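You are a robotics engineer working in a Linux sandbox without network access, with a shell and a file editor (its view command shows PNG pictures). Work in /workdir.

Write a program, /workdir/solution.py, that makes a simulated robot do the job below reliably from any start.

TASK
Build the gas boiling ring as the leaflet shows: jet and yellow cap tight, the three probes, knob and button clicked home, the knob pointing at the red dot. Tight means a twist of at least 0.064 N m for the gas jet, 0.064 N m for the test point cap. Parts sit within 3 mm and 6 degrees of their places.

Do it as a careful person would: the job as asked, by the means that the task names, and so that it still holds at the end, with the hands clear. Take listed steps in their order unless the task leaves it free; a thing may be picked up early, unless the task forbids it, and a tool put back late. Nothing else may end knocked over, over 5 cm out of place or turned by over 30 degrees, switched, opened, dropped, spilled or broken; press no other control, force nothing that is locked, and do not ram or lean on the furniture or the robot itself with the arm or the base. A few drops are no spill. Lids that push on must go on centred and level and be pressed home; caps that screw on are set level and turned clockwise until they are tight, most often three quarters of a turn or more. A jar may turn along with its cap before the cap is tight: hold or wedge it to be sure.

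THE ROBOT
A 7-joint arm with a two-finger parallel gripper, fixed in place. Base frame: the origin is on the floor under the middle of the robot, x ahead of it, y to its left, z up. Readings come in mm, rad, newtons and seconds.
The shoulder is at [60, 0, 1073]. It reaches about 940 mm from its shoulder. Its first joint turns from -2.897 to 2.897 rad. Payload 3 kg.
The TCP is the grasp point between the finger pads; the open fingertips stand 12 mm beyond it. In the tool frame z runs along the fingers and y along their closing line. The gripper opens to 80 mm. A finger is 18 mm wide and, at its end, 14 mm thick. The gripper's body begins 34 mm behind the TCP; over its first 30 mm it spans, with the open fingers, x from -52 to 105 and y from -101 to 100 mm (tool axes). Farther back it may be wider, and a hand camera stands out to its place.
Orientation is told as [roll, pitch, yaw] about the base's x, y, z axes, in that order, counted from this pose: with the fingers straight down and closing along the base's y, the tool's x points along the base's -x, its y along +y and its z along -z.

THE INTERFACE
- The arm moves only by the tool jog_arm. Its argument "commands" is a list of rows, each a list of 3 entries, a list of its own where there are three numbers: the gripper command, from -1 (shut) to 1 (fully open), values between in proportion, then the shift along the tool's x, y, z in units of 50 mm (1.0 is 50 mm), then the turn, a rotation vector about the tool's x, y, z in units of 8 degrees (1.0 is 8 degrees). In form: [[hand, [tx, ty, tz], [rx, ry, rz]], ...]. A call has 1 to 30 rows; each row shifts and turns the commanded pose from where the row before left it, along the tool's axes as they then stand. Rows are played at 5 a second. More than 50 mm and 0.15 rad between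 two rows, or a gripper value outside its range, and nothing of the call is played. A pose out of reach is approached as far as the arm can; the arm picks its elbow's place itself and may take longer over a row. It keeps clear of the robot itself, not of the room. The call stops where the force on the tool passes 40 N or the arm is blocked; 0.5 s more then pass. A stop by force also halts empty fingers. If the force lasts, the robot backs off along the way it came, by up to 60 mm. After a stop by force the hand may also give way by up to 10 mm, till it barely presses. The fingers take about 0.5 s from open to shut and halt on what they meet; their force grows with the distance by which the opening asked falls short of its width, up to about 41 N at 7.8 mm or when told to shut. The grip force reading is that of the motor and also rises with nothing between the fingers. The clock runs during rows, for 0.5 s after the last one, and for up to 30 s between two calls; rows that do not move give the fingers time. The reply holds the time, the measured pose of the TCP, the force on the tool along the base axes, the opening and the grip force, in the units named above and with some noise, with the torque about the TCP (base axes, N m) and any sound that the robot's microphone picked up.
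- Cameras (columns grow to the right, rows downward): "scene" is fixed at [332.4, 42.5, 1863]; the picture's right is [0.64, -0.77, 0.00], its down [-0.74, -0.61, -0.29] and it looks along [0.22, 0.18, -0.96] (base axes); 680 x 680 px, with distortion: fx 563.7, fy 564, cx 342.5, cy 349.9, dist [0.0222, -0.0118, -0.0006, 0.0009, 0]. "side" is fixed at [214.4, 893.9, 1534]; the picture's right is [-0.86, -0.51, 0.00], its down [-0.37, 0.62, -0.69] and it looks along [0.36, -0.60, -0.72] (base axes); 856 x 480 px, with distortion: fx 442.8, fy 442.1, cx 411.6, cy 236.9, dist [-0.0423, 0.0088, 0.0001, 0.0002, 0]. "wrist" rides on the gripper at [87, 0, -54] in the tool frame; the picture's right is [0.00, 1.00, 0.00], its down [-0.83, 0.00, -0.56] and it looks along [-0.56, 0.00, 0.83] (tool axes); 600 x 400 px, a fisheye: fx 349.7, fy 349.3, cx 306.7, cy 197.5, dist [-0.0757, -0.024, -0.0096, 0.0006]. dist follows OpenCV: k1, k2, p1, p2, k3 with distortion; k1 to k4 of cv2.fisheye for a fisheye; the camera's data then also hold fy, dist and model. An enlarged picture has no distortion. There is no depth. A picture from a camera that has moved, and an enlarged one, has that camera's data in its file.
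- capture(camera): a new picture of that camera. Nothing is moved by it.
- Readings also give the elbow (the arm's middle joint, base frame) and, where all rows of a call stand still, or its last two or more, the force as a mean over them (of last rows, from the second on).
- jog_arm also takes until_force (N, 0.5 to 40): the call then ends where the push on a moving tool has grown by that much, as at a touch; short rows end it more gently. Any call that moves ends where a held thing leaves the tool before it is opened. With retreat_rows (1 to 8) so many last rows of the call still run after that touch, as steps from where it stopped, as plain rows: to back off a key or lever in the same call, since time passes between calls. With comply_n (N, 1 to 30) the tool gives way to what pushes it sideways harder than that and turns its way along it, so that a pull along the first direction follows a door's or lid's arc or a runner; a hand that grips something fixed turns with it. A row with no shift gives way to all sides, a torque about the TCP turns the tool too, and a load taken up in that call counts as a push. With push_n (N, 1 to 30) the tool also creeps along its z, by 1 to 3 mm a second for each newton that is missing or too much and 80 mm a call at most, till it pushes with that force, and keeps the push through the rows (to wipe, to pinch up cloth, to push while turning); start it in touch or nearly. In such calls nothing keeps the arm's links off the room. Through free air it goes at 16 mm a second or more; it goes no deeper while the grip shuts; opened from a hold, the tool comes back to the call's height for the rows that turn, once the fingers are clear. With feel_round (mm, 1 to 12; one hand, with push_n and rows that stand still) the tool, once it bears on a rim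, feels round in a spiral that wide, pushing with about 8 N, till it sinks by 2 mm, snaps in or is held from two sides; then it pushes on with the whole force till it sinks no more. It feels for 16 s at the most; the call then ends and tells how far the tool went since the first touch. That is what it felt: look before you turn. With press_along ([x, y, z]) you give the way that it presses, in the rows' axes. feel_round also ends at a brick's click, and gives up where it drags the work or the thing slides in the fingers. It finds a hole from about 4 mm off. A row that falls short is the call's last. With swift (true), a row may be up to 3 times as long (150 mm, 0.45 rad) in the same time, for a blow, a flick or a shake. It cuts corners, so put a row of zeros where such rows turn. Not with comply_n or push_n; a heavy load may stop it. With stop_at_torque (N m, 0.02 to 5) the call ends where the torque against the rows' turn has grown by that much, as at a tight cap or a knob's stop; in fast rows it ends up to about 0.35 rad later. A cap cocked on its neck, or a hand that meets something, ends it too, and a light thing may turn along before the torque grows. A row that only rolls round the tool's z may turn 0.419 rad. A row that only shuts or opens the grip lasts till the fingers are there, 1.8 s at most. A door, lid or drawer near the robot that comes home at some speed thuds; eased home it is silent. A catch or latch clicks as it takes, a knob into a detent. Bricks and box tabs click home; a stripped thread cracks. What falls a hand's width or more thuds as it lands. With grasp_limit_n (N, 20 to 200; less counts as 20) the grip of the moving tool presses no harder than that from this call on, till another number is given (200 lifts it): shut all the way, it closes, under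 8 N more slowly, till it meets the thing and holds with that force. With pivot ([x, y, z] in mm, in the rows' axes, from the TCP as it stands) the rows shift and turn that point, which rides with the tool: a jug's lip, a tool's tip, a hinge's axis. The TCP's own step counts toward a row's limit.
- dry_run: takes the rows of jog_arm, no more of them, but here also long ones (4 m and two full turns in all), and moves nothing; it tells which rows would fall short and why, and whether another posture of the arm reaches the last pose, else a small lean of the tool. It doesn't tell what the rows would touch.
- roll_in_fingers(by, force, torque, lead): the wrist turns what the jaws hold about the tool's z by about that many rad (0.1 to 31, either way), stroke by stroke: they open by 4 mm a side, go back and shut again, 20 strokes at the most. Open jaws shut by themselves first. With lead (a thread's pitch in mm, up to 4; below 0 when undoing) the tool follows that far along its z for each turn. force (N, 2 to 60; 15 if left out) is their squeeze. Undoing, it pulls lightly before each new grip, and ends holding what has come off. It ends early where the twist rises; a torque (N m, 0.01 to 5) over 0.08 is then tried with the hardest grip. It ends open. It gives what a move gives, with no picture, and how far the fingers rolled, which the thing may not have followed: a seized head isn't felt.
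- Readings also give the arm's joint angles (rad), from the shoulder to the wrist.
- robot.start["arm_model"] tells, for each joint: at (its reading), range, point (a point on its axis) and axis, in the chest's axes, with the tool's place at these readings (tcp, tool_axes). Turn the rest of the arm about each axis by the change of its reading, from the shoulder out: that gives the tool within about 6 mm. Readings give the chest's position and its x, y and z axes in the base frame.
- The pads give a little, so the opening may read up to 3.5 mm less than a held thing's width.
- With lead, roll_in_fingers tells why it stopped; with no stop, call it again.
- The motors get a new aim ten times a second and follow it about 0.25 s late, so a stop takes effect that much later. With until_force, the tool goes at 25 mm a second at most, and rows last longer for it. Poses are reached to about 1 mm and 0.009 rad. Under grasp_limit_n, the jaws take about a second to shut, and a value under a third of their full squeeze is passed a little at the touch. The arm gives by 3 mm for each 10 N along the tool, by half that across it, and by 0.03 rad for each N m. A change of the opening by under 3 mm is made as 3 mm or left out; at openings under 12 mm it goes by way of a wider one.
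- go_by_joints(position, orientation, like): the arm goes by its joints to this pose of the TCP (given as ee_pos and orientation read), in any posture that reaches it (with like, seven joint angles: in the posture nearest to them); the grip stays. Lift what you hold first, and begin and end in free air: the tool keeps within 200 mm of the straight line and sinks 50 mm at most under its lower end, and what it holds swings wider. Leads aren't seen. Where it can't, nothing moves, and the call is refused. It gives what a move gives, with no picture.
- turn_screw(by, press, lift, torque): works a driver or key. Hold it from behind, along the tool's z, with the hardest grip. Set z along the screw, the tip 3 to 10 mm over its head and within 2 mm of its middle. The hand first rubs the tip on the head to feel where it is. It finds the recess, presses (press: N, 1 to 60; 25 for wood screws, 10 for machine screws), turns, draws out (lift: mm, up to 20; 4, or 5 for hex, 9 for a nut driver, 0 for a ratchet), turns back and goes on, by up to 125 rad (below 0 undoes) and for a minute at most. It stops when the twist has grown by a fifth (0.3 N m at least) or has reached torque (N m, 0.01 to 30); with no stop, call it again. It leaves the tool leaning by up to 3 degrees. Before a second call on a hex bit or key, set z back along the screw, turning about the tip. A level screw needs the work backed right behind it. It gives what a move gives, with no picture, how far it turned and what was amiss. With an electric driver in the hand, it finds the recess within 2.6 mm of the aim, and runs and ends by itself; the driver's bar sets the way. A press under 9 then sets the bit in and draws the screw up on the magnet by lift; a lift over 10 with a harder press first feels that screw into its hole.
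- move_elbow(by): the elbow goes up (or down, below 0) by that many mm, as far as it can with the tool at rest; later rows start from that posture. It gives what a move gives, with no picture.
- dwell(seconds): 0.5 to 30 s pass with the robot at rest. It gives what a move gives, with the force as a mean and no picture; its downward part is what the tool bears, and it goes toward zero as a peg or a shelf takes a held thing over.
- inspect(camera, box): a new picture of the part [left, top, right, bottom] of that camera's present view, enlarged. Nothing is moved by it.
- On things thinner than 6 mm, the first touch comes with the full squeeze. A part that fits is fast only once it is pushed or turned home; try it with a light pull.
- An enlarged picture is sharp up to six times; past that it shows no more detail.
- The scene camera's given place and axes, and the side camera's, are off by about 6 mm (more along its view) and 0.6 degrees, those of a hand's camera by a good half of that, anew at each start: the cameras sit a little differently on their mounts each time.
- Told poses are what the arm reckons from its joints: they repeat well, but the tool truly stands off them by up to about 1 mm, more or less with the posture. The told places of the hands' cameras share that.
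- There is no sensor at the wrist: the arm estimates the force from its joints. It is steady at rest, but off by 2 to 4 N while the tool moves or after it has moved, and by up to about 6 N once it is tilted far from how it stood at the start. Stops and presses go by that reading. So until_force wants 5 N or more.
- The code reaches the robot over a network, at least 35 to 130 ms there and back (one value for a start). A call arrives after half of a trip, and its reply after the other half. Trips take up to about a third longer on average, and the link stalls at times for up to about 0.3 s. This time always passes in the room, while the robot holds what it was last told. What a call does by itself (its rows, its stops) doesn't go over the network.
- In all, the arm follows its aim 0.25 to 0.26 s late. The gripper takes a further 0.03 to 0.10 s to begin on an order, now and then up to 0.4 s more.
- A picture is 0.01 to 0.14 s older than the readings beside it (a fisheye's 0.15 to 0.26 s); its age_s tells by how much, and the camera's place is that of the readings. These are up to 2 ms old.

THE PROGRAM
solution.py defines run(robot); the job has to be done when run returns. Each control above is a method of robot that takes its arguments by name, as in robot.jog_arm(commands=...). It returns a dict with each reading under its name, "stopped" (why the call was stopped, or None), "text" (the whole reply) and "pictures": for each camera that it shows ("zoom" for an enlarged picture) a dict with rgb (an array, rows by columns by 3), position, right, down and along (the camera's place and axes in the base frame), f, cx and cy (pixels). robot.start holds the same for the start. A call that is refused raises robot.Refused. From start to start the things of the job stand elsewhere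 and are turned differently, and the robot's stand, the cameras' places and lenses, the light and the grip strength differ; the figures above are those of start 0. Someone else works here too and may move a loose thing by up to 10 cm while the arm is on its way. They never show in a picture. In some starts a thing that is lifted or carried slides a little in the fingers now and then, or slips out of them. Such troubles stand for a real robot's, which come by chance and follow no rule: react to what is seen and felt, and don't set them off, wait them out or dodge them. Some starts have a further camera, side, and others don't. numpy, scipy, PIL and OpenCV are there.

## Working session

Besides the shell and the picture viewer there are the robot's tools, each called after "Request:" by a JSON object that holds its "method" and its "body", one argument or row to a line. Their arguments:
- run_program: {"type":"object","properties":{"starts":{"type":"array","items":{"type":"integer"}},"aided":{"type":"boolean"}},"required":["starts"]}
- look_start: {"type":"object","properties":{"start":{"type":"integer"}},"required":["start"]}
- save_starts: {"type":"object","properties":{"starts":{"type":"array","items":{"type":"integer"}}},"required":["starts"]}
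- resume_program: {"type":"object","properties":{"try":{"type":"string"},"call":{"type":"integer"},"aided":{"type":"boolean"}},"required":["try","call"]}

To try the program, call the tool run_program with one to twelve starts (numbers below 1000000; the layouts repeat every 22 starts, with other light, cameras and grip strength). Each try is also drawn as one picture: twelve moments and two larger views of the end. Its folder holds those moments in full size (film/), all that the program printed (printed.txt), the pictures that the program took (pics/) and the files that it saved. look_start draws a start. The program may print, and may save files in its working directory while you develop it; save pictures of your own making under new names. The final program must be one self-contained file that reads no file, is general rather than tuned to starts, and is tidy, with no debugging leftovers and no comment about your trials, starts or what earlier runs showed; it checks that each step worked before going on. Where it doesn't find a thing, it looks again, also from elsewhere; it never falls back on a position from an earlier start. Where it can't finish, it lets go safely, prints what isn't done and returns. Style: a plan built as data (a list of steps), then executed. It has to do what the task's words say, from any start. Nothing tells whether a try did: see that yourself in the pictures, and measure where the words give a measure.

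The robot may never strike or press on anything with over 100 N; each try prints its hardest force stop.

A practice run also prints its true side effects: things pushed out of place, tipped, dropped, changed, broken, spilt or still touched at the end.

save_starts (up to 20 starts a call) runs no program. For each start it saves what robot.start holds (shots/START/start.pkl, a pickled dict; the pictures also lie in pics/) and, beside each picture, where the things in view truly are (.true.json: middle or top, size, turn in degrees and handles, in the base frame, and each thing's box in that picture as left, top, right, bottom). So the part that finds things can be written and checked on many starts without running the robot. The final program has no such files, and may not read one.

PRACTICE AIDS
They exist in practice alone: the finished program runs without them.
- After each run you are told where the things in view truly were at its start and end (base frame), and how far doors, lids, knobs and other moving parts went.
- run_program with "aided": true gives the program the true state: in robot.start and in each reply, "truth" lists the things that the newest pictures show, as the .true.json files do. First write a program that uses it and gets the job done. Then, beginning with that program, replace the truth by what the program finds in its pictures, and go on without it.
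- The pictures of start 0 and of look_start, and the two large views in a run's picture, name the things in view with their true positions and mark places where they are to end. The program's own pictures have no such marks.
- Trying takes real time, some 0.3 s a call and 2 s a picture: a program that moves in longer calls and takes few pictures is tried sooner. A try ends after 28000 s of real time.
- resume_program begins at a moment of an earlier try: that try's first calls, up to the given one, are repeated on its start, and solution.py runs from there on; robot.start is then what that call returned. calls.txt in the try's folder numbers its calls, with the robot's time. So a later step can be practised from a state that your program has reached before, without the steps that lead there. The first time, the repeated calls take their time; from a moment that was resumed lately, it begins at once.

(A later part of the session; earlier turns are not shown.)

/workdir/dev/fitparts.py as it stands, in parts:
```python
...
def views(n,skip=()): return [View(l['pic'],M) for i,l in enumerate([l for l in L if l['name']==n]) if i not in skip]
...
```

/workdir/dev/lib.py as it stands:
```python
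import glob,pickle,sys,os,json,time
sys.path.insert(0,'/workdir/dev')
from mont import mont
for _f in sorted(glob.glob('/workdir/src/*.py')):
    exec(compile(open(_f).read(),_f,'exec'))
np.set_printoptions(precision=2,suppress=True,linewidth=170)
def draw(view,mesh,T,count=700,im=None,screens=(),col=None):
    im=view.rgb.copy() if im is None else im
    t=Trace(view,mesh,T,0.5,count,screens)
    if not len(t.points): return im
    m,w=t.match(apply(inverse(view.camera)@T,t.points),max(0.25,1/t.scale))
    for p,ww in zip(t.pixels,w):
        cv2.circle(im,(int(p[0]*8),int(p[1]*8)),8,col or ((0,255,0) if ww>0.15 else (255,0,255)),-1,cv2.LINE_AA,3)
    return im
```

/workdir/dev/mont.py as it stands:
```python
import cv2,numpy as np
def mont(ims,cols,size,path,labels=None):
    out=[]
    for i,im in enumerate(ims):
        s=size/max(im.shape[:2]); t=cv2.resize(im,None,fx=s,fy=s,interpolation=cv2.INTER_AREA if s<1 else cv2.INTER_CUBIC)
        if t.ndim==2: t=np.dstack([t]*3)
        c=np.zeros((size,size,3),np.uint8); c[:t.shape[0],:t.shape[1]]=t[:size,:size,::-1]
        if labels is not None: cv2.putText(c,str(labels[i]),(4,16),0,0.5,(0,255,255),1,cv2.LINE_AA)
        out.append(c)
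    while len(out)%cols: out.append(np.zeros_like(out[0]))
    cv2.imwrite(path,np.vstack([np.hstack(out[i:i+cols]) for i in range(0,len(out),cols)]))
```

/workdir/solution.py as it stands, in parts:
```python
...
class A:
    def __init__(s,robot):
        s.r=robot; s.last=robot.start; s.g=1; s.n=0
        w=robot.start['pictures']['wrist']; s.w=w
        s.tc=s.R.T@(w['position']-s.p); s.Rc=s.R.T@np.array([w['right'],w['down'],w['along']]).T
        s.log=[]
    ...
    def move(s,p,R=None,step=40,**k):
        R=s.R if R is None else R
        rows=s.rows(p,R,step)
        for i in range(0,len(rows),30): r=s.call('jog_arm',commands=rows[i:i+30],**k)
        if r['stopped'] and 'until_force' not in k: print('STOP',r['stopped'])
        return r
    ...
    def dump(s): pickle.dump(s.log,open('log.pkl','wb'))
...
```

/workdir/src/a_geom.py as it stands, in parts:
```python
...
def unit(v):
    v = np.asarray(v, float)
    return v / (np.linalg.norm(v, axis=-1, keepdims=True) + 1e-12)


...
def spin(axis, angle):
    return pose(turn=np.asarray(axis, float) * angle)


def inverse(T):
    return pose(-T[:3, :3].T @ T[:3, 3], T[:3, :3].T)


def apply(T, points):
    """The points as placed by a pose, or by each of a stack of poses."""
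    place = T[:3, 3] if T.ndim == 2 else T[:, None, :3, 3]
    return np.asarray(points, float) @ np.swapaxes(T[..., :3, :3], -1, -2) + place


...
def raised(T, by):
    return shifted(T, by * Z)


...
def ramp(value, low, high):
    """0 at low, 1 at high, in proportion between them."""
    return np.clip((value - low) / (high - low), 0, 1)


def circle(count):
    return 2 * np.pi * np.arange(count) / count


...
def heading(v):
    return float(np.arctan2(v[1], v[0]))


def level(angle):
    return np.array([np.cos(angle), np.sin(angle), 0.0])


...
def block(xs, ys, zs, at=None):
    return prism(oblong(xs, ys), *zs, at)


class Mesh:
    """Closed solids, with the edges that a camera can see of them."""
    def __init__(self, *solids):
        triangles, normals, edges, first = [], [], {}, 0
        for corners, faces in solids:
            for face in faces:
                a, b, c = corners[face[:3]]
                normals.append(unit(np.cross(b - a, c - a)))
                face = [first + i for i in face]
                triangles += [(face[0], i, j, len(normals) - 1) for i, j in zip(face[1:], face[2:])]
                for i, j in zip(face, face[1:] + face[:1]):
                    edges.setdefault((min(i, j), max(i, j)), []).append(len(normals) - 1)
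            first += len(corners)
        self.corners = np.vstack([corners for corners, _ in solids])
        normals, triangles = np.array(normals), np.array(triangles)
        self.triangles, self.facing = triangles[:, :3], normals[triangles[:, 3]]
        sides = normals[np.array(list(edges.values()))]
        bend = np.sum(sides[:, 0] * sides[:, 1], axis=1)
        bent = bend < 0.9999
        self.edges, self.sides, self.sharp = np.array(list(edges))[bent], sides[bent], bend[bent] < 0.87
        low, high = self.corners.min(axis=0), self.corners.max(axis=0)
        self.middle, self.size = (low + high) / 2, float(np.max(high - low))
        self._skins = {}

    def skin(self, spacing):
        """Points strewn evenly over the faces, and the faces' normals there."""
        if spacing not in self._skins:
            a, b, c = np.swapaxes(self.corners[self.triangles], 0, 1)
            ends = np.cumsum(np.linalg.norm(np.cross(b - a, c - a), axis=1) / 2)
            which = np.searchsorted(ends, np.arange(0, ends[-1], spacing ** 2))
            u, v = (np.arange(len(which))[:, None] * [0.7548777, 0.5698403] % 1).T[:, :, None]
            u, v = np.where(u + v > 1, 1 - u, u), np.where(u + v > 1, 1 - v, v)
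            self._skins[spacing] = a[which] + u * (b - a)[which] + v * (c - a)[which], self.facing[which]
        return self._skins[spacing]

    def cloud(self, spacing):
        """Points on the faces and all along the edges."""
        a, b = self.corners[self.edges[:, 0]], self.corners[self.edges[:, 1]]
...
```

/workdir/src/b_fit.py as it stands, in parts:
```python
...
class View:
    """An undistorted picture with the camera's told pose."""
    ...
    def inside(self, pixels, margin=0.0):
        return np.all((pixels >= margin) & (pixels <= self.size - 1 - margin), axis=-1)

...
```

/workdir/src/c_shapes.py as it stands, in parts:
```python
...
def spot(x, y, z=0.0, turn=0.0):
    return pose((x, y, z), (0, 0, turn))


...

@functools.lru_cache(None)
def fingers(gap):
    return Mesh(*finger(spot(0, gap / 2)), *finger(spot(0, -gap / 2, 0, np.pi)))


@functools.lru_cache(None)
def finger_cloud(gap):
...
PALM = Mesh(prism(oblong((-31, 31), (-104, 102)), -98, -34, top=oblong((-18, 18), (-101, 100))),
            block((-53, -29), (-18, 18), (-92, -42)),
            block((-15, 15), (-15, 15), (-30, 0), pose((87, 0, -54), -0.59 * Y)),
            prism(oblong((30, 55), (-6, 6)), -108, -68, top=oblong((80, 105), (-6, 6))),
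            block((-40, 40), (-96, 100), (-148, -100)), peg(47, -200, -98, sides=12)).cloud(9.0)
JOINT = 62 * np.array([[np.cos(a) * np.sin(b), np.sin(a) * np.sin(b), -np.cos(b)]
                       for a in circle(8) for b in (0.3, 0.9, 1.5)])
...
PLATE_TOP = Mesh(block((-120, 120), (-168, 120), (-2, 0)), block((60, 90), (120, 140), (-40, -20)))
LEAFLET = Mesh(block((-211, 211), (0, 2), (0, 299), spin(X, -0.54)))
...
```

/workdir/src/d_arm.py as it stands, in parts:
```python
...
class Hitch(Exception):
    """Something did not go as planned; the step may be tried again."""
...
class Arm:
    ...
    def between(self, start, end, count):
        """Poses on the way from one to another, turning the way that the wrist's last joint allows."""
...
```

```bash
cd /workdir; cat > src/e_relief.py <<'EOF'


# ---------------------------------------------------------------- the bench as a height map

class Relief:
    """The height of whatever stands on the bench, on a grid round the robot."""

    CELL, COUNT = 2.0, 1200

    def __init__(self, height):
        self.heights = np.full((self.COUNT, self.COUNT), height, np.float32)
        self._swollen = {}

    def copy(self):
        other = Relief(0)
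        other.heights[:] = self.heights
        return other

    def cells(self, points):
        index = np.clip(np.rint(points[..., :2] / self.CELL + self.COUNT / 2), 0, self.COUNT - 1).astype(int)
        return index[..., 0], index[..., 1]

    def places(self, rows, columns):
        return (np.stack([rows, columns], axis=-1) - self.COUNT / 2) * self.CELL

    def add(self, mesh, T):
        points = apply(T, mesh.cloud(1.3))
        np.maximum.at(self.heights, self.cells(points), points[:, 2].astype(np.float32))
        self._swollen = {}

    def swollen(self, margin):
        if margin not in self._swollen:
            size = 2 * round(margin / self.CELL) + 1
            shape = cv2.getStructuringElement(cv2.MORPH_ELLIPSE if size < 20 else cv2.MORPH_RECT, (size, size))
            self._swollen[margin] = cv2.dilate(self.heights, shape)
        return self._swollen[margin]

    def under(self, points, margin=2):
        """The greatest height within the margin of each point."""
        return self.swollen(margin)[self.cells(np.asarray(points))]

    def room(self, points, margin):
        """How far each set of points could sink before it meets something within the margin."""
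        return np.min(points[..., 2] - self.under(points, margin), axis=-1)

    def hand_room(self, arm, tools, opening, margin):
        """The same for the hand and the forearm, at each of the tool poses."""
        tools = np.reshape(tools, (-1, 4, 4))
        joints = (arm.posture(tools).joints[:, :, None] + JOINT).reshape(len(tools), -1, 3)
        return np.minimum.reduce([self.room(apply(tools, finger_cloud(round(opening))), margin),
                                  self.room(apply(tools, PALM), margin + 2) - 1.5,
                                  self.room(joints, margin + 10) - 8])

    def screens(self, eyes, point):
        """Whether something stands between each eye and the point."""
        way = unit(eyes - point)[:, None] * np.arange(14, 200, 3)[:, None]
        return self.room(point + way, 2) < 0
EOF
python - <<'EOF'
p='/workdir/src/a_geom.py'; s=open(p).read()
s=s.replace('''        self._skins = {}

    def skin(self, spacing):
        """Points strewn evenly over the faces, and the faces' normals there."""
        if spacing not in self._skins:
            a, b, c = np.swapaxes(self.corners[self.triangles], 0, 1)
            ends = np.cumsum(np.linalg.norm(np.cross(b - a, c - a), axis=1) / 2)
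            which = np.searchsorted(ends, np.arange(0, ends[-1], spacing ** 2))
            u, v = (np.arange(len(which))[:, None] * [0.7548777, 0.5698403] % 1).T[:, :, None]
            u, v = np.where(u + v > 1, 1 - u, u), np.where(u + v > 1, 1 - v, v)
            self._skins[spacing] = a[which] + u * (b - a)[which] + v * (c - a)[which], self.facing[which]
        return self._skins[spacing]

    def cloud(self, spacing):
''','''
    @functools.cache
    def skin(self, spacing):
        """Points strewn evenly over the faces, and the faces' normals there."""
        a, b, c = np.swapaxes(self.corners[self.triangles], 0, 1)
        ends = np.cumsum(np.linalg.norm(np.cross(b - a, c - a), axis=1) / 2)
        which = np.searchsorted(ends, np.arange(0, ends[-1], spacing ** 2))
        u, v = (np.arange(len(which))[:, None] * [0.7548777, 0.5698403] % 1).T[:, :, None]
        u, v = np.where(u + v > 1, 1 - u, u), np.where(u + v > 1, 1 - v, v)
        return a[which] + u * (b - a)[which] + v * (c - a)[which], self.facing[which]

    @functools.cache
    def cloud(self, spacing):
''')
open(p,'w').write(s)
p='/workdir/src/c_shapes.py'; s=open(p).read()
s=s.replace('''@functools.lru_cache(None)
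def fingers''','''@functools.cache
def fingers''').replace('''@functools.lru_cache(None)
def finger_cloud(gap):
    return fingers(gap).cloud(3.0)


''','')
open(p,'w').write(s)
p='/workdir/src/e_relief.py'; s=open(p).read()
s=s.replace("finger_cloud(round(opening))","fingers(round(opening)).cloud(3.0)")
open(p,'w').write(s)
EOF
cat > src/f_eyes.py <<'EOF'


# ---------------------------------------------------------------- the cameras

class Eyes:
    """Takes enlarged pictures, and picks the places to take them from."""

    def __init__(self, arm):
        self.arm, self.lenses = arm, arm.robot.start['pictures']
        self.rig = inverse(arm.tool) @ View(self.lenses['wrist']).told
        self.mount = np.eye(4)

    def pixel(self, camera, point):
        """Where a point lies in the camera's distorted picture, and the pixels to a mm there."""
        lens = self.lenses[camera]
        place = self.arm.tool @ self.rig if camera == 'wrist' else View(lens).told
        seen = apply(inverse(place), point)
        matrix = np.array([[lens['f'], 0, lens['cx']], [0, lens.get('fy', lens['f']), lens['cy']], [0, 0, 1]])
        project = cv2.fisheye.projectPoints if lens.get('model') == 'fisheye' else cv2.projectPoints
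        pixel = project(seen.reshape(1, 1, 3), np.zeros(3), np.zeros(3), matrix, np.array(lens['dist'], float))[0]
        return pixel.ravel(), lens['f'] / np.linalg.norm(seen)

    def zoom(self, point, radius, camera='wrist'):
        """A picture of what lies within the radius of the point."""
        size = np.array(self.lenses[camera]['rgb'].shape[1::-1])
        pixel, scale = self.pixel(camera, point)
        half = min(max(radius * scale, 34), size.min() / 2)
        middle = np.clip(pixel, half, size - half)
        box = np.rint([*(middle - half), *(middle + half)]).astype(int).tolist()
        picture = self.arm.call('inspect', camera=camera, box=box)['pictures']['zoom']
        if camera != 'wrist':
            return View(picture)
        view = View(picture, self.mount, opening=self.arm.opening)
        view.tool = view.told @ inverse(self.rig)
        return view

    def viewpoint(self, relief, point, distance, unlike=()):
        """A free tool pose that aims the camera at the point, from another side than the given views."""
        tools = np.array([spin(Z, yaw) @ spin(Y, pitch) @ DOWN for yaw in circle(16) for pitch in (0.5, 0.25, 0, -0.3)])
        tools = np.concatenate([tools] * 3)
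        looks = (tools @ self.rig)[:, :3]
        stretch = np.repeat([1.0, 1.3, 1.7], len(tools) // 3)
        eyes = point - (distance * stretch)[:, None] * looks[:, :, 2]
        tools[:, :3, 3] = eyes - looks[:, :, 3]
        posture, now = self.arm.posture(tools), self.arm.posture(self.arm.tool)
        cost = (2 * posture.strain + 2 * (1 + looks[:, 2, 2]) + 2 * (stretch - 1) + 0.1 * np.abs(posture.roll - now.roll)
                + 3 * relief.screens(eyes, point))
        cost[relief.hand_room(self.arm, tools, self.arm.opening, 16) < 15] = np.inf
        for view in unlike:
            cost += 2 * ramp(looks[:, :, 2] @ unit(point - view.eye), 0.75, 1.0)
        if np.isinf(cost.min()):
            raise Hitch('there is no place to look from')
        return tools[np.argmin(cost)]
EOF
cat > dev/build.py <<'EOF'
import glob,sys
s=''.join(open(f).read() for f in sorted(glob.glob('/workdir/src/*.py')))
for extra in sys.argv[1:]: s+='\n\n'+open(extra).read()
open('/workdir/solution.py','w').write(s)
print(len(s.split('\n')),'lines')
EOF
cat > dev/collect.py <<'EOF'
import pickle
def run(robot):
    arm=Arm(robot); eyes=Eyes(arm); log=[]
    truth={}
    def note(r):
        for t in r.get('truth',[]): truth[(t['name'],round(t['centre'][0]/25),round(t['centre'][1]/25))]=t
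    note(robot.start)
    inner=arm.call
    def call(c,**k):
        r=inner(c,**k); note(r); return r
    arm.call=call
    relief=Relief(750)
    def go(T):
        P=arm.between(arm.tool,T,12)
        need=max(0,20-relief.hand_room(arm,P[1:-1],80,16).min())
        arm.move(*([raised(p,need) for p in P]+[T] if need else P[1:]))
        e=np.linalg.norm((arm.tool-T)[:3,3])
        if e>3: print('short',e,T[:3,3],arm.reading['joint angles'])
    def look(name,p,d,r,unlike=()):
        go(eyes.viewpoint(relief,np.array(p,float),d,unlike)); v=eyes.zoom(p,r); v._smooth={}; log.append((name,v.__dict__)); return v
    b=[t for t in truth.values() if t['name']=='gas boiling ring'][0]
    B=np.array([*b['centre'][:2],810.]); n=level(np.radians(b['yaw']+90)); n*=np.sign(n@(B-arm.shoulder)); e=np.cross(n,Z)
    relief.add(PLATE_TOP,spot(*B,heading(e))); 
    for k in (-150,0,150): relief.add(LEAFLET,spot(*(B+150*n+k*e)[:2],740,heading(e)))
    relief.add(Mesh(block((140,420),(0,160),(0,1))),spot(*B[:2],830,heading(e)))
    look('over',B+n*30,560,300)
    look('leaf',B+n*260+Z*50,560,300)
    look('base',B,330,170)
    for k in (-520,-260,260,520): look('tile',B+e*k-Z*60,480,235)
    for t in list(truth.values()):
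        if t['name'] in('gas jet','burner body','flame ring','burner cap','gas knob','knob bezel','igniter'):
            v=look(t['name'],t['centre'],210,100)
            if t['name'] in ('gas jet','burner body'): look(t['name'],t['centre'],160,45,[v])
    print(arm.reading['clock'],arm.reading['joint angles'])
    pickle.dump((log,list(truth.values())),open('log.pkl','wb'))
EOF
python dev/build.py dev/collect.py
```

```text
657 lines
```

Request:
{"method": "run_program", "body": {
  "starts": [0,4],
  "aided": true
}}

```text
start 0: the program ran to its end; ended at 71 s after 33 calls; force stops 0; side effects: none; picture: runs/013_start0/film.png
truly, at the start (base frame, mm): gas boiling ring middle [679.0, 238.0, 788.0], turned -96.0 degrees; spill ring middle [700.0, 573.0, 757.0], turned -87.0 degrees; burner body middle [473.0, 680.0, 767.0], turned -10.0 degrees; flame ring middle [546.0, 584.0, 757.0], turned -156.0 degrees; burner cap middle [505.0, 466.0, 756.0], turned 43.0 degrees; pan rest middle [749.0, 45.0, 787.0], turned 2.0 degrees; pan rest middle [751.0, -15.0, 787.0], turned 2.0 degrees; pan rest middle [753.0, -75.0, 787.0], turned 2.0 degrees; pan rest middle [754.0, -135.0, 787.0], turned 2.0 degrees; knob bezel middle [587.0, -238.0, 744.0], turned -38.0 degrees; gas jet middle [687.0, -148.0, 755.0], turned 91.0 degrees; igniter middle [653.0, -18.0, 774.0], turned -88.0 degrees; thermocouple middle [654.0, -73.0, 776.0], turned -88.0 degrees; pilot burner middle [651.0, 37.0, 773.0], turned -88.0 degrees; gas knob middle [509.0, -43.0, 762.0], turned 125.0 degrees; spark button middle [600.0, -99.0, 756.0], turned -88.0 degrees
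truly, at the end (base frame, mm): gas boiling ring middle [679.0, 238.0, 788.0], turned -96.0 degrees; spill ring middle [700.0, 573.0, 757.0], turned -87.0 degrees; burner body middle [473.0, 680.0, 767.0], turned -10.0 degrees; flame ring middle [546.0, 584.0, 757.0], turned -156.0 degrees; burner cap middle [505.0, 466.0, 756.0], turned 43.0 degrees; pan rest middle [749.0, 45.0, 787.0], turned 2.0 degrees; pan rest middle [751.0, -15.0, 787.0], turned 2.0 degrees; pan rest middle [753.0, -75.0, 787.0], turned 2.0 degrees; pan rest middle [754.0, -135.0, 787.0], turned 2.0 degrees; knob bezel middle [587.0, -238.0, 744.0], turned -38.0 degrees; gas jet middle [687.0, -148.0, 755.0], turned 91.0 degrees; igniter middle [653.0, -18.0, 774.0], turned -88.0 degrees; thermocouple middle [654.0, -73.0, 776.0], turned -88.0 degrees; pilot burner middle [651.0, 37.0, 773.0], turned -88.0 degrees; gas knob middle [509.0, -43.0, 762.0], turned 125.0 degrees; spark button middle [600.0, -99.0, 756.0], turned -88.0 degrees
short 3.207306246294858 [442.8353025  679.901177   886.77408661] [0.824, 0.916, 0.459, 1.285, -1.007, 0.998, -1.482]
short 3.4299791516808207 [ 586.901177   -207.8353025   863.77408661] [-0.202, 0.363, -0.112, 2.21, -0.857, 0.586, -1.134]
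70.7 [-0.161, 0.304, -0.065, 2.157, 0.302, 1.133, 0.365]

start 4: the program ran to its end; ended at 67 s after 33 calls; force stops 0; side effects: none; picture: runs/013_start4/film.png
truly, at the start (base frame, mm): gas boiling ring middle [611.0, 148.0, 788.0], turned 94.0 degrees; spill ring middle [628.0, 449.0, 757.0], turned -97.0 degrees; burner body middle [523.0, 610.0, 766.0], turned 6.0 degrees; flame ring middle [439.0, 478.0, 757.0], turned 92.0 degrees; burner cap middle [463.0, 396.0, 756.0], turned -96.0 degrees; pan rest middle [682.0, -69.0, 787.0], turned -4.0 degrees; pan rest middle [678.0, -129.0, 787.0], turned -4.0 degrees; pan rest middle [673.0, -189.0, 787.0], turned -4.0 degrees; pan rest middle [669.0, -248.0, 787.0], turned -4.0 degrees; knob bezel middle [532.0, -348.0, 744.0], turned -127.0 degrees; gas jet middle [571.0, -236.0, 758.0], turned -94.0 degrees; igniter middle [580.0, -121.0, 774.0], turned -94.0 degrees; thermocouple middle [576.0, -176.0, 776.0], turned -94.0 degrees; pilot burner middle [584.0, -66.0, 773.0], turned -94.0 degrees; gas knob middle [468.0, -170.0, 762.0], turned -163.0 degrees; spark button middle [536.0, -217.0, 756.0], turned 145.0 degrees
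truly, at the end (base frame, mm): gas boiling ring middle [611.0, 148.0, 788.0], turned 94.0 degrees; spill ring middle [628.0, 449.0, 757.0], turned -97.0 degrees; burner body middle [523.0, 610.0, 766.0], turned 6.0 degrees; flame ring middle [439.0, 478.0, 757.0], turned 92.0 degrees; burner cap middle [463.0, 396.0, 756.0], turned -96.0 degrees; pan rest middle [682.0, -69.0, 787.0], turned -4.0 degrees; pan rest middle [678.0, -129.0, 787.0], turned -4.0 degrees; pan rest middle [673.0, -189.0, 787.0], turned -4.0 degrees; pan rest middle [669.0, -248.0, 787.0], turned -4.0 degrees; knob bezel middle [532.0, -348.0, 744.0], turned -127.0 degrees; gas jet middle [571.0, -236.0, 758.0], turned -94.0 degrees; igniter middle [580.0, -121.0, 774.0], turned -94.0 degrees; thermocouple middle [576.0, -176.0, 776.0], turned -94.0 degrees; pilot burner middle [584.0, -66.0, 773.0], turned -94.0 degrees; gas knob middle [468.0, -170.0, 762.0], turned -163.0 degrees; spark button middle [536.0, -217.0, 756.0], turned 145.0 degrees
short 4.11310668022245 [ 543.39160339 -319.47460964  863.93761622] [-0.052, 0.443, -0.459, 2.136, -0.534, 0.632, -1.203]
67.2 [-0.11, 0.298, -0.438, 2.204, 0.452, 1.136, 0.332]
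```

```bash
cd /workdir; cat >> dev/lib.py <<'EOF'
def asview(d):
    v=View.__new__(View); v.__dict__.update(d); v._smooth={}; return v
def loadlog(run):
    log,truth=pickle.load(open(run+'/log.pkl','rb')); return [(n,asview(d)) for n,d in log],truth
EOF
python -c "
import sys;sys.path.insert(0,'dev')
from lib import *
L=loadlog('runs/013_start0')[0]+loadlog('runs/013_start4')[0][:8]
mont([v.rgb for n,v in L],6,320,'v/a.png',[n for n,v in L])"
```

```text
(no output)
```

View /workdir/v/a.png

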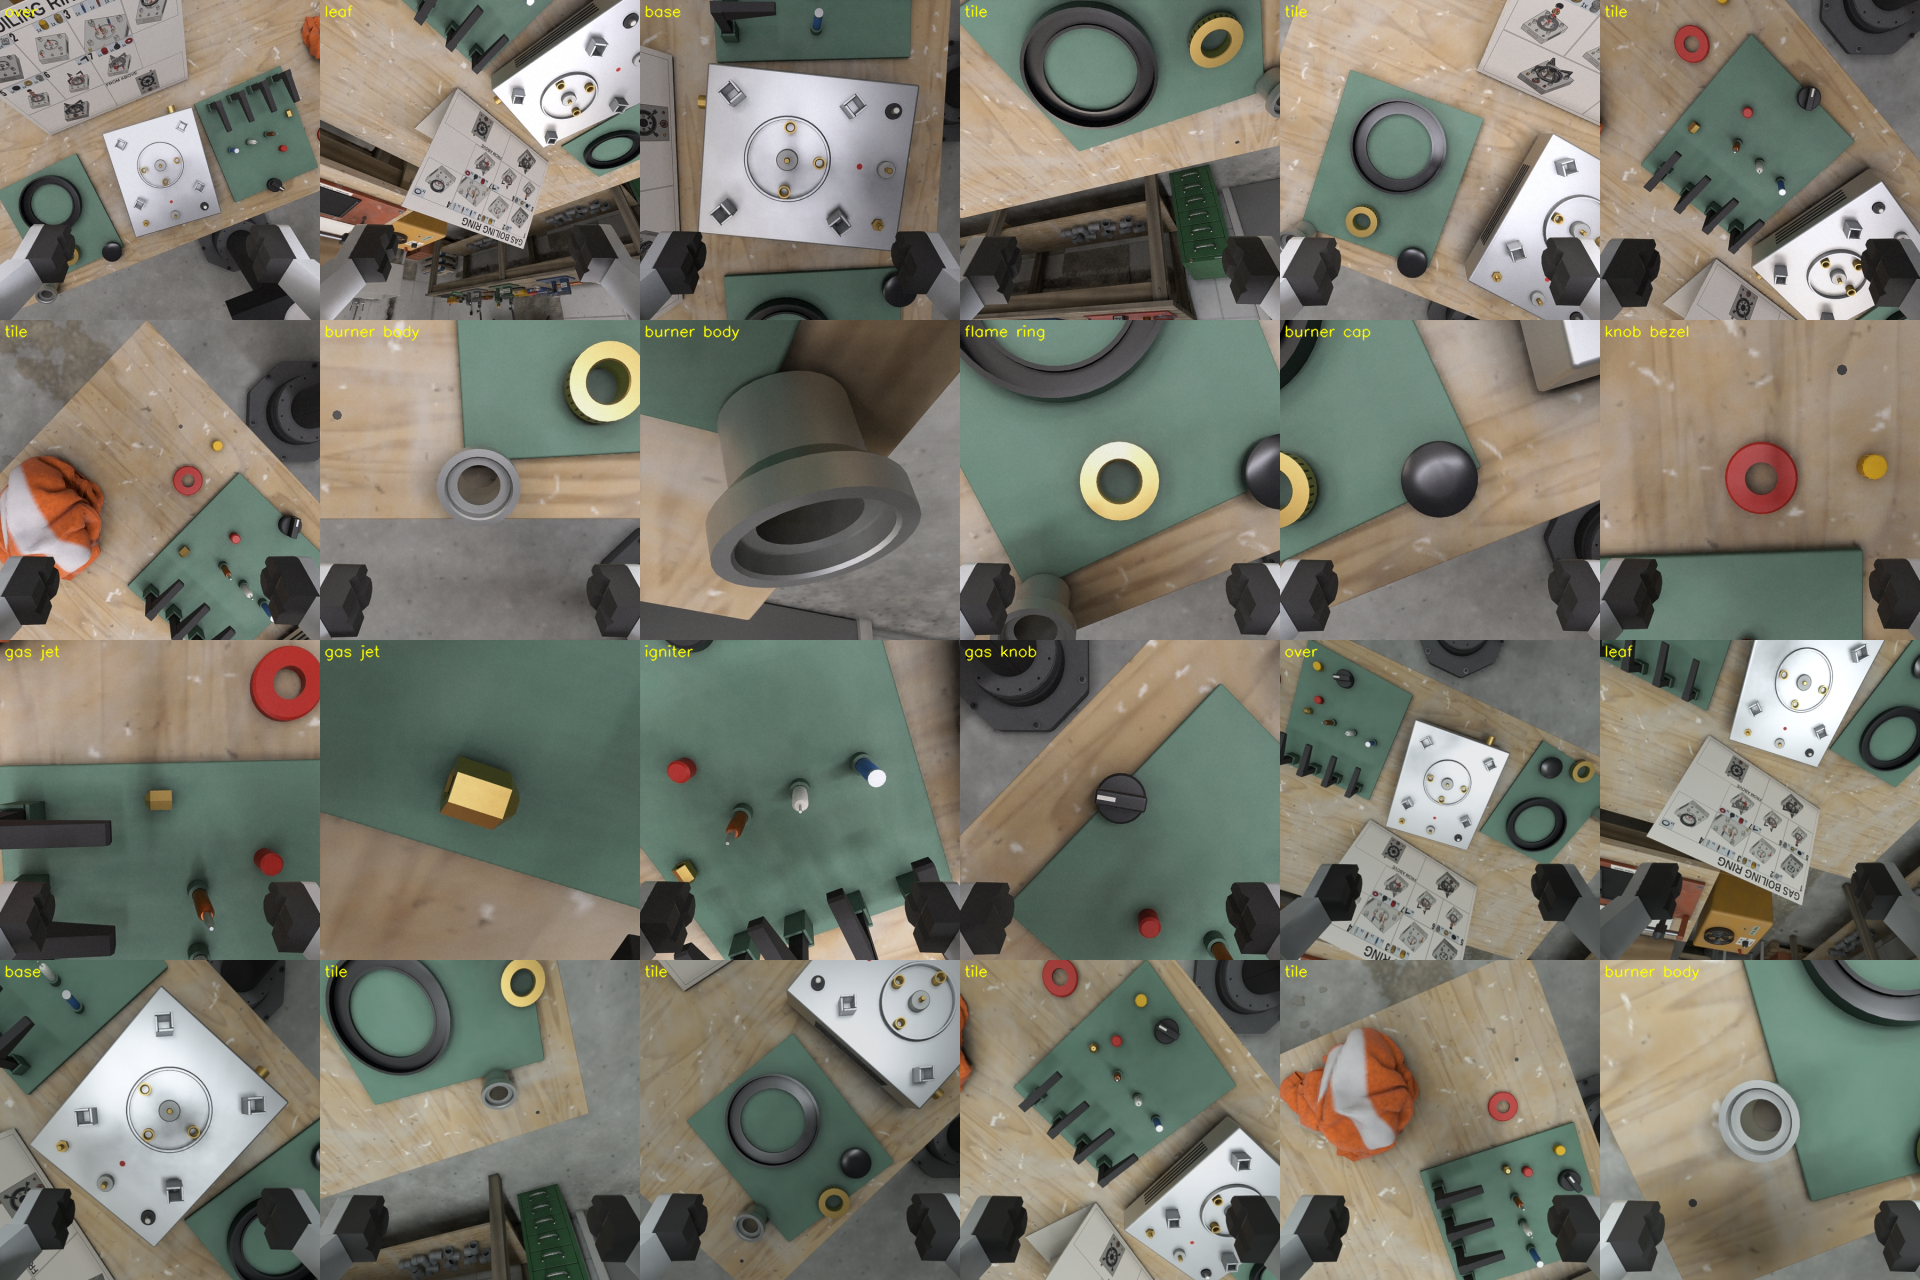

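```bash
cd /workdir; python - <<'EOF'
p='/workdir/src/f_eyes.py'; s=open(p).read()
s=s.replace('''        tools = np.array([spin(Z, yaw) @ spin(Y, pitch) @ DOWN for yaw in circle(16) for pitch in (0.5, 0.25, 0, -0.3)])
        tools = np.concatenate([tools] * 3)
        looks = (tools @ self.rig)[:, :3]
        stretch = np.repeat([1.0, 1.3, 1.7], len(tools) // 3)
''','''        stretch, yaws, pitches = np.array(list(itertools.product((0.8, 1, 1.3, 1.7), circle(12), (1.1, 0.8, 0.5, 0.25, 0, -0.3)))).T
        tools = np.array([spin(Z, yaw) @ spin(Y, pitch) @ DOWN for yaw, pitch in zip(yaws, pitches)])
        looks = (tools @ self.rig)[:, :3]
''').replace('''        cost = (2 * posture.strain + 2 * (1 + looks[:, 2, 2]) + 2 * (stretch - 1) + 0.1 * np.abs(posture.roll - now.roll)
                + 3 * relief.screens(eyes, point))
''','''        cost = (2 * posture.strain + 4 * (1 + looks[:, 2, 2]) + 2 * np.abs(stretch - 1) + 0.6 * pitches ** 2
                + 0.1 * np.abs(posture.roll - now.roll) + 3 * relief.screens(eyes, point))
''')
open(p,'w').write(s)
p='/workdir/dev/collect.py'; s=open(p).read()
s=s.replace("for k in (-520,-260,260,520): look('tile',B+e*k-Z*60,480,235)","for k in (-500,-260,260,480): look('tile',B+e*k-Z*60-n*30,400,230)").replace("    look('leaf',B+n*260+Z*50,560,300)\n","")
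open(p,'w').write(s)
EOF
python dev/build.py dev/collect.py
```

```text
655 lines
```

Request:
{"method": "run_program", "body": {
  "starts": [2,8,9,10,14,18],
  "aided": true
}}

```text
start 2: the program ran to its end; ended at 74 s after 33 calls; force stops 0; side effects: none; picture: runs/014_start2/film.png
truly, at the start (base frame, mm): gas boiling ring middle [565.0, -299.0, 788.0], turned -135.0 degrees; spill ring middle [806.0, -90.0, 757.0], turned -141.0 degrees; burner body middle [780.0, 157.0, 766.0], turned -64.0 degrees; flame ring middle [711.0, 29.0, 757.0], turned -141.0 degrees; burner cap middle [605.0, -61.0, 753.0], turned -91.0 degrees; pan rest middle [492.0, -511.0, 787.0], turned -43.0 degrees; pan rest middle [451.0, -555.0, 787.0], turned -43.0 degrees; pan rest middle [410.0, -599.0, 787.0], turned -43.0 degrees; pan rest middle [369.0, -643.0, 787.0], turned -43.0 degrees; knob bezel middle [124.0, -467.0, 744.0], turned 137.0 degrees; gas jet middle [296.0, -701.0, 747.0], turned -97.0 degrees; igniter middle [379.0, -488.0, 774.0], turned -133.0 degrees; thermocouple middle [341.0, -528.0, 776.0], turned -133.0 degrees; pilot burner middle [416.0, -447.0, 773.0], turned -133.0 degrees; gas knob middle [253.0, -450.0, 762.0], turned 141.0 degrees; spark button middle [268.0, -520.0, 756.0], turned -147.0 degrees
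truly, at the end (base frame, mm): gas boiling ring middle [565.0, -299.0, 788.0], turned -135.0 degrees; spill ring middle [806.0, -90.0, 757.0], turned -141.0 degrees; burner body middle [780.0, 157.0, 766.0], turned -64.0 degrees; flame ring middle [711.0, 29.0, 757.0], turned -141.0 degrees; burner cap middle [605.0, -61.0, 753.0], turned -91.0 degrees; pan rest middle [492.0, -511.0, 787.0], turned -43.0 degrees; pan rest middle [451.0, -555.0, 787.0], turned -43.0 degrees; pan rest middle [410.0, -599.0, 787.0], turned -43.0 degrees; pan rest middle [369.0, -643.0, 787.0], turned -43.0 degrees; knob bezel middle [124.0, -467.0, 744.0], turned 137.0 degrees; gas jet middle [296.0, -701.0, 747.0], turned -97.0 degrees; igniter middle [379.0, -488.0, 774.0], turned -133.0 degrees; thermocouple middle [341.0, -528.0, 776.0], turned -133.0 degrees; pilot burner middle [416.0, -447.0, 773.0], turned -133.0 degrees; gas knob middle [253.0, -450.0, 762.0], turned 141.0 degrees; spark button middle [268.0, -520.0, 756.0], turned -147.0 degrees
short 7.431544652212676 [753.11315774 171.64382354 885.50815911] [-0.342, 0.805, 0.756, 1.707, -1.328, 0.846, -1.497]
74.1 [-1.515, 0.456, 0.499, 1.988, -0.463, 1.251, -0.227]

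start 8: the program ran to its end; ended at 70 s after 32 calls; force stops 0; side effects: none; picture: runs/014_start8/film.png
truly, at the start (base frame, mm): gas boiling ring middle [365.0, 560.0, 788.0], turned -52.0 degrees; spill ring middle [177.0, 788.0, 757.0], turned 46.0 degrees; burner body middle [-92.0, 806.0, 762.0], turned -168.0 degrees; flame ring middle [71.0, 700.0, 757.0], turned -45.0 degrees; burner cap middle [124.0, 597.0, 756.0], turned -9.0 degrees; pan rest middle [587.0, 497.0, 787.0], turned 44.0 degrees; pan rest middle [629.0, 454.0, 787.0], turned 44.0 degrees; pan rest middle [671.0, 411.0, 787.0], turned 44.0 degrees; pan rest middle [713.0, 368.0, 787.0], turned 44.0 degrees; knob bezel middle [593.0, 121.0, 744.0], turned 57.0 degrees; gas jet middle [730.0, 314.0, 749.0], turned 55.0 degrees; igniter middle [558.0, 386.0, 774.0], turned -46.0 degrees; thermocouple middle [597.0, 346.0, 776.0], turned -46.0 degrees; pilot burner middle [520.0, 425.0, 773.0], turned -46.0 degrees; gas knob middle [510.0, 268.0, 762.0], turned 0.0 degrees; spark button middle [575.0, 290.0, 756.0], turned -46.0 degrees
truly, at the end (base frame, mm): gas boiling ring middle [365.0, 560.0, 788.0], turned -52.0 degrees; spill ring middle [177.0, 788.0, 757.0], turned 46.0 degrees; burner body middle [-92.0, 806.0, 762.0], turned -168.0 degrees; flame ring middle [71.0, 700.0, 757.0], turned -45.0 degrees; burner cap middle [124.0, 597.0, 756.0], turned -9.0 degrees; pan rest middle [587.0, 497.0, 787.0], turned 44.0 degrees; pan rest middle [629.0, 454.0, 787.0], turned 44.0 degrees; pan rest middle [671.0, 411.0, 787.0], turned 44.0 degrees; pan rest middle [713.0, 368.0, 787.0], turned 44.0 degrees; knob bezel middle [593.0, 121.0, 744.0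], turned 57.0 degrees; gas jet middle [730.0, 314.0, 749.0], turned 55.0 degrees; igniter middle [558.0, 386.0, 774.0], turned -46.0 degrees; thermocouple middle [597.0, 346.0, 776.0], turned -46.0 degrees; pilot burner middle [520.0, 425.0, 773.0], turned -46.0 degrees; gas knob middle [510.0, 268.0, 762.0], turned 0.0 degrees; spark button middle [575.0, 290.0, 756.0], turned -46.0 degrees
short 4.53970182095662 [-107.30802235  780.301172    881.69673532] [1.681, 0.89, 0.188, 1.325, -0.794, 0.698, -1.848]
69.6 [1.093, 0.211, -0.447, 2.419, -0.86, 0.494, -1.192]

start 9: the program ran to its end; ended at 73 s after 33 calls; force stops 0; side effects: none; picture: runs/014_start9/film.png
truly, at the start (base frame, mm): gas boiling ring middle [520.0, 267.0, 788.0], turned 89.0 degrees; spill ring middle [598.0, 551.0, 757.0], turned -92.0 degrees; burner body middle [448.0, 752.0, 762.0], turned 94.0 degrees; flame ring middle [416.0, 551.0, 757.0], turned -63.0 degrees; burner cap middle [375.0, 461.0, 752.0], turned 85.0 degrees; pan rest middle [670.0, 36.0, 787.0], turned -6.0 degrees; pan rest middle [664.0, -24.0, 787.0], turned -6.0 degrees; pan rest middle [658.0, -83.0, 787.0], turned -6.0 degrees; pan rest middle [652.0, -143.0, 787.0], turned -6.0 degrees; knob bezel middle [518.0, 78.0, 752.0], turned -68.0 degrees; gas jet middle [403.0, -208.0, 747.0], turned -112.0 degrees; igniter middle [566.0, -14.0, 774.0], turned -96.0 degrees; thermocouple middle [561.0, -69.0, 776.0], turned -96.0 degrees; pilot burner middle [572.0, 41.0, 773.0], turned -96.0 degrees; gas knob middle [413.0, 45.0, 760.0], turned -53.0 degrees; spark button middle [503.0, -88.0, 756.0], turned -96.0 degrees
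truly, at the end (base frame, mm): gas boiling ring middle [520.0, 267.0, 788.0], turned 89.0 degrees; spill ring middle [598.0, 551.0, 757.0], turned -92.0 degrees; burner body middle [448.0, 752.0, 762.0], turned 94.0 degrees; flame ring middle [416.0, 551.0, 757.0], turned -63.0 degrees; burner cap middle [375.0, 461.0, 752.0], turned 85.0 degrees; pan rest middle [670.0, 36.0, 787.0], turned -6.0 degrees; pan rest middle [664.0, -24.0, 787.0], turned -6.0 degrees; pan rest middle [658.0, -83.0, 787.0], turned -6.0 degrees; pan rest middle [652.0, -143.0, 787.0], turned -6.0 degrees; knob bezel middle [518.0, 78.0, 752.0], turned -68.0 degrees; gas jet middle [403.0, -208.0, 747.0], turned -112.0 degrees; igniter middle [566.0, -14.0, 774.0], turned -96.0 degrees; thermocouple middle [561.0, -69.0, 776.0], turned -96.0 degrees; pilot burner middle [572.0, 41.0, 773.0], turned -96.0 degrees; gas knob middle [413.0, 45.0, 760.0], turned -53.0 degrees; spark button middle [503.0, -88.0, 756.0], turned -96.0 degrees
short 3.707278135394022 [ 410.34928609  716.06559161 1041.52671033] [1.044, 0.578, 0.136, 1.515, -1.023, 0.59, -1.78]
short 3.3904479076874336 [ 479.4441416    17.38051961 1058.71758575] [0.396, -0.459, -0.19, 2.613, -0.719, 0.953, -1.454]
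73.1 [1.031, -0.068, -0.668, 2.695, -0.71, 0.84, -0.625]

start 10: the program ran to its end; ended at 73 s after 33 calls; force stops 0; side effects: none; picture: runs/014_start10/film.png
truly, at the start (base frame, mm): gas boiling ring middle [560.0, 230.0, 788.0], turned -92.0 degrees; spill ring middle [597.0, 545.0, 757.0], turned -90.0 degrees; burner body middle [497.0, 773.0, 762.0], turned 17.0 degrees; flame ring middle [424.0, 533.0, 757.0], turned 50.0 degrees; burner cap middle [416.0, 408.0, 754.0], turned -158.0 degrees; pan rest middle [668.0, 17.0, 787.0], turned -4.0 degrees; pan rest middle [664.0, -42.0, 787.0], turned -4.0 degrees; pan rest middle [659.0, -102.0, 787.0], turned -4.0 degrees; pan rest middle [655.0, -162.0, 787.0], turned -4.0 degrees; knob bezel middle [461.0, 40.0, 752.0], turned -13.0 degrees; gas jet middle [536.0, -165.0, 755.0], turned 84.0 degrees; igniter middle [566.0, -35.0, 774.0], turned -94.0 degrees; thermocouple middle [561.0, -90.0, 776.0], turned -94.0 degrees; pilot burner middle [570.0, 20.0, 773.0], turned -94.0 degrees; gas knob middle [398.0, -35.0, 758.0], turned 95.0 degrees; spark button middle [505.0, -111.0, 756.0], turned -94.0 degrees
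truly, at the end (base frame, mm): gas boiling ring middle [560.0, 230.0, 788.0], turned -92.0 degrees; spill ring middle [597.0, 545.0, 757.0], turned -90.0 degrees; burner body middle [497.0, 773.0, 762.0], turned 17.0 degrees; flame ring middle [424.0, 533.0, 757.0], turned 50.0 degrees; burner cap middle [416.0, 408.0, 754.0], turned -158.0 degrees; pan rest middle [668.0, 17.0, 787.0], turned -4.0 degrees; pan rest middle [664.0, -42.0, 787.0], turned -4.0 degrees; pan rest middle [659.0, -102.0, 787.0], turned -4.0 degrees; pan rest middle [655.0, -162.0, 787.0], turned -4.0 degrees; knob bezel middle [461.0, 40.0, 752.0], turned -13.0 degrees; gas jet middle [536.0, -165.0, 755.0], turned 84.0 degrees; igniter middle [566.0, -35.0, 774.0], turned -94.0 degrees; thermocouple middle [561.0, -90.0, 776.0], turned -94.0 degrees; pilot burner middle [570.0, 20.0, 773.0], turned -94.0 degrees; gas knob middle [398.0, -35.0, 758.0], turned 95.0 degrees; spark button middle [505.0, -111.0, 756.0], turned -94.0 degrees
short 5.457110484293555 [442.00043841 741.75980848 868.68443864] [1.351, 1.011, -0.367, 1.297, -0.693, 0.302, -1.799]
73.1 [1.03, -0.044, -0.915, 2.656, -0.56, 0.909, -0.489]

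start 14: the program ran to its end; ended at 78 s after 34 calls; force stops 0; side effects: none; picture: runs/014_start14/film.png
truly, at the start (base frame, mm): gas boiling ring middle [610.0, 244.0, 788.0], turned -86.0 degrees; spill ring middle [664.0, 553.0, 757.0], turned -123.0 degrees; burner body middle [452.0, 662.0, 770.0], turned 93.0 degrees; flame ring middle [433.0, 566.0, 756.0], turned 153.0 degrees; burner cap middle [459.0, 456.0, 756.0], turned 82.0 degrees; pan rest middle [688.0, 40.0, 787.0], turned -4.0 degrees; pan rest middle [684.0, -20.0, 787.0], turned -4.0 degrees; pan rest middle [680.0, -80.0, 787.0], turned -4.0 degrees; pan rest middle [676.0, -140.0, 787.0], turned -4.0 degrees; knob bezel middle [423.0, -20.0, 749.0], turned 82.0 degrees; gas jet middle [634.0, -248.0, 747.0], turned 27.0 degrees; igniter middle [586.0, -14.0, 774.0], turned -94.0 degrees; thermocouple middle [582.0, -69.0, 776.0], turned -94.0 degrees; pilot burner middle [589.0, 41.0, 773.0], turned -94.0 degrees; gas knob middle [502.0, -10.0, 762.0], turned -103.0 degrees; spark button middle [526.0, -91.0, 756.0], turned -94.0 degrees
truly, at the end (base frame, mm): gas boiling ring middle [610.0, 244.0, 788.0], turned -86.0 degrees; spill ring middle [664.0, 553.0, 757.0], turned -123.0 degrees; burner body middle [452.0, 662.0, 770.0], turned 93.0 degrees; flame ring middle [433.0, 566.0, 756.0], turned 153.0 degrees; burner cap middle [459.0, 456.0, 756.0], turned 82.0 degrees; pan rest middle [688.0, 40.0, 787.0], turned -4.0 degrees; pan rest middle [684.0, -20.0, 787.0], turned -4.0 degrees; pan rest middle [680.0, -80.0, 787.0], turned -4.0 degrees; pan rest middle [676.0, -140.0, 787.0], turned -4.0 degrees; knob bezel middle [423.0, -20.0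, 749.0], turned 82.0 degrees; gas jet middle [634.0, -248.0, 747.0], turned 27.0 degrees; igniter middle [586.0, -14.0, 774.0], turned -94.0 degrees; thermocouple middle [582.0, -69.0, 776.0], turned -94.0 degrees; pilot burner middle [589.0, 41.0, 773.0], turned -94.0 degrees; gas knob middle [502.0, -10.0, 762.0], turned -103.0 degrees; spark button middle [526.0, -91.0, 756.0], turned -94.0 degrees
78.2 [1.381, 0.265, -1.187, 2.524, -0.41, 0.661, -1.037]

start 18: the program ran to its end; ended at 69 s after 32 calls; force stops 0; side effects: none; picture: runs/014_start18/film.png
truly, at the start (base frame, mm): gas boiling ring middle [598.0, -258.0, 788.0], turned -135.0 degrees; spill ring middle [843.0, -72.0, 757.0], turned -135.0 degrees; burner body middle [909.0, 110.0, 762.0], turned -57.0 degrees; flame ring middle [694.0, 92.0, 754.0], turned 41.0 degrees; burner cap middle [597.0, -26.0, 753.0], turned -141.0 degrees; pan rest middle [505.0, -469.0, 787.0], turned -45.0 degrees; pan rest middle [462.0, -512.0, 787.0], turned -45.0 degrees; pan rest middle [420.0, -554.0, 787.0], turned -45.0 degrees; pan rest middle [377.0, -596.0, 787.0], turned -45.0 degrees; knob bezel middle [375.0, -273.0, 750.0], turned -27.0 degrees; gas jet middle [337.0, -605.0, 755.0], turned 136.0 degrees; igniter middle [392.0, -442.0, 774.0], turned -135.0 degrees; thermocouple middle [354.0, -481.0, 776.0], turned -135.0 degrees; pilot burner middle [431.0, -403.0, 773.0], turned -135.0 degrees; gas knob middle [332.0, -406.0, 762.0], turned 82.0 degrees; spark button middle [297.0, -460.0, 756.0], turned -135.0 degrees
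truly, at the end (base frame, mm): gas boiling ring middle [598.0, -258.0, 788.0], turned -135.0 degrees; spill ring middle [843.0, -72.0, 757.0], turned -135.0 degrees; burner body middle [909.0, 110.0, 762.0], turned -57.0 degrees; flame ring middle [694.0, 92.0, 754.0], turned 41.0 degrees; burner cap middle [597.0, -26.0, 753.0], turned -141.0 degrees; pan rest middle [505.0, -469.0, 787.0], turned -45.0 degrees; pan rest middle [462.0, -512.0, 787.0], turned -45.0 degrees; pan rest middle [420.0, -554.0, 787.0], turned -45.0 degrees; pan rest middle [377.0, -596.0, 787.0], turned -45.0 degrees; knob bezel middle [375.0, -273.0, 750.0], turned -27.0 degrees; gas jet middle [337.0, -605.0, 755.0], turned 136.0 degrees; igniter middle [392.0, -442.0, 774.0], turned -135.0 degrees; thermocouple middle [354.0, -481.0, 776.0], turned -135.0 degrees; pilot burner middle [431.0, -403.0, 773.0], turned -135.0 degrees; gas knob middle [332.0, -406.0, 762.0], turned 82.0 degrees; spark button middle [297.0, -460.0, 756.0], turned -135.0 degrees
short 4.058022369715844 [878.78669309 110.74701782 882.2011065 ] [0.072, 0.927, 0.077, 1.316, -0.281, 0.419, -2.803]
68.7 [0.11, 0.204, -0.958, 2.524, -0.747, 0.456, -1.204]
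```

```bash
cd /workdir; cat > dev/colours.py <<'EOF'
from lib import *
runs=sorted(glob.glob('runs/01[34]_start*'))
names=['gas jet','flame ring','burner body','burner cap','gas knob','knob bezel','spark button','igniter','thermocouple','pilot burner','spill ring']
rows={n:[] for n in names}
for r in runs:
    L,truth=loadlog(r)
    for n in names:
        t=[t for t in truth if t['name']==n][0]; c=np.array(t['centre'],float); got=[]
        for nm,v in L:
            p=v.project(c)
            if nm in('tile',n) and v.inside(p,30) and p[1]<430:
                h=int(max(t['size'])*.75*v.scale(c)); got.append(cv2.resize(cv2.getRectSubPix(v.rgb,(2*h,2*h),tuple(p)),(110,110),interpolation=cv2.INTER_AREA))
        got=(got[:1]+got[-1:]+[np.zeros((110,110,3),np.uint8)]*2)[:2]
        rows[n]+=got
mont(sum(rows.values(),[]),16,110,'v/a.png')
EOF
python dev/colours.py
```

```text
(no output)
```

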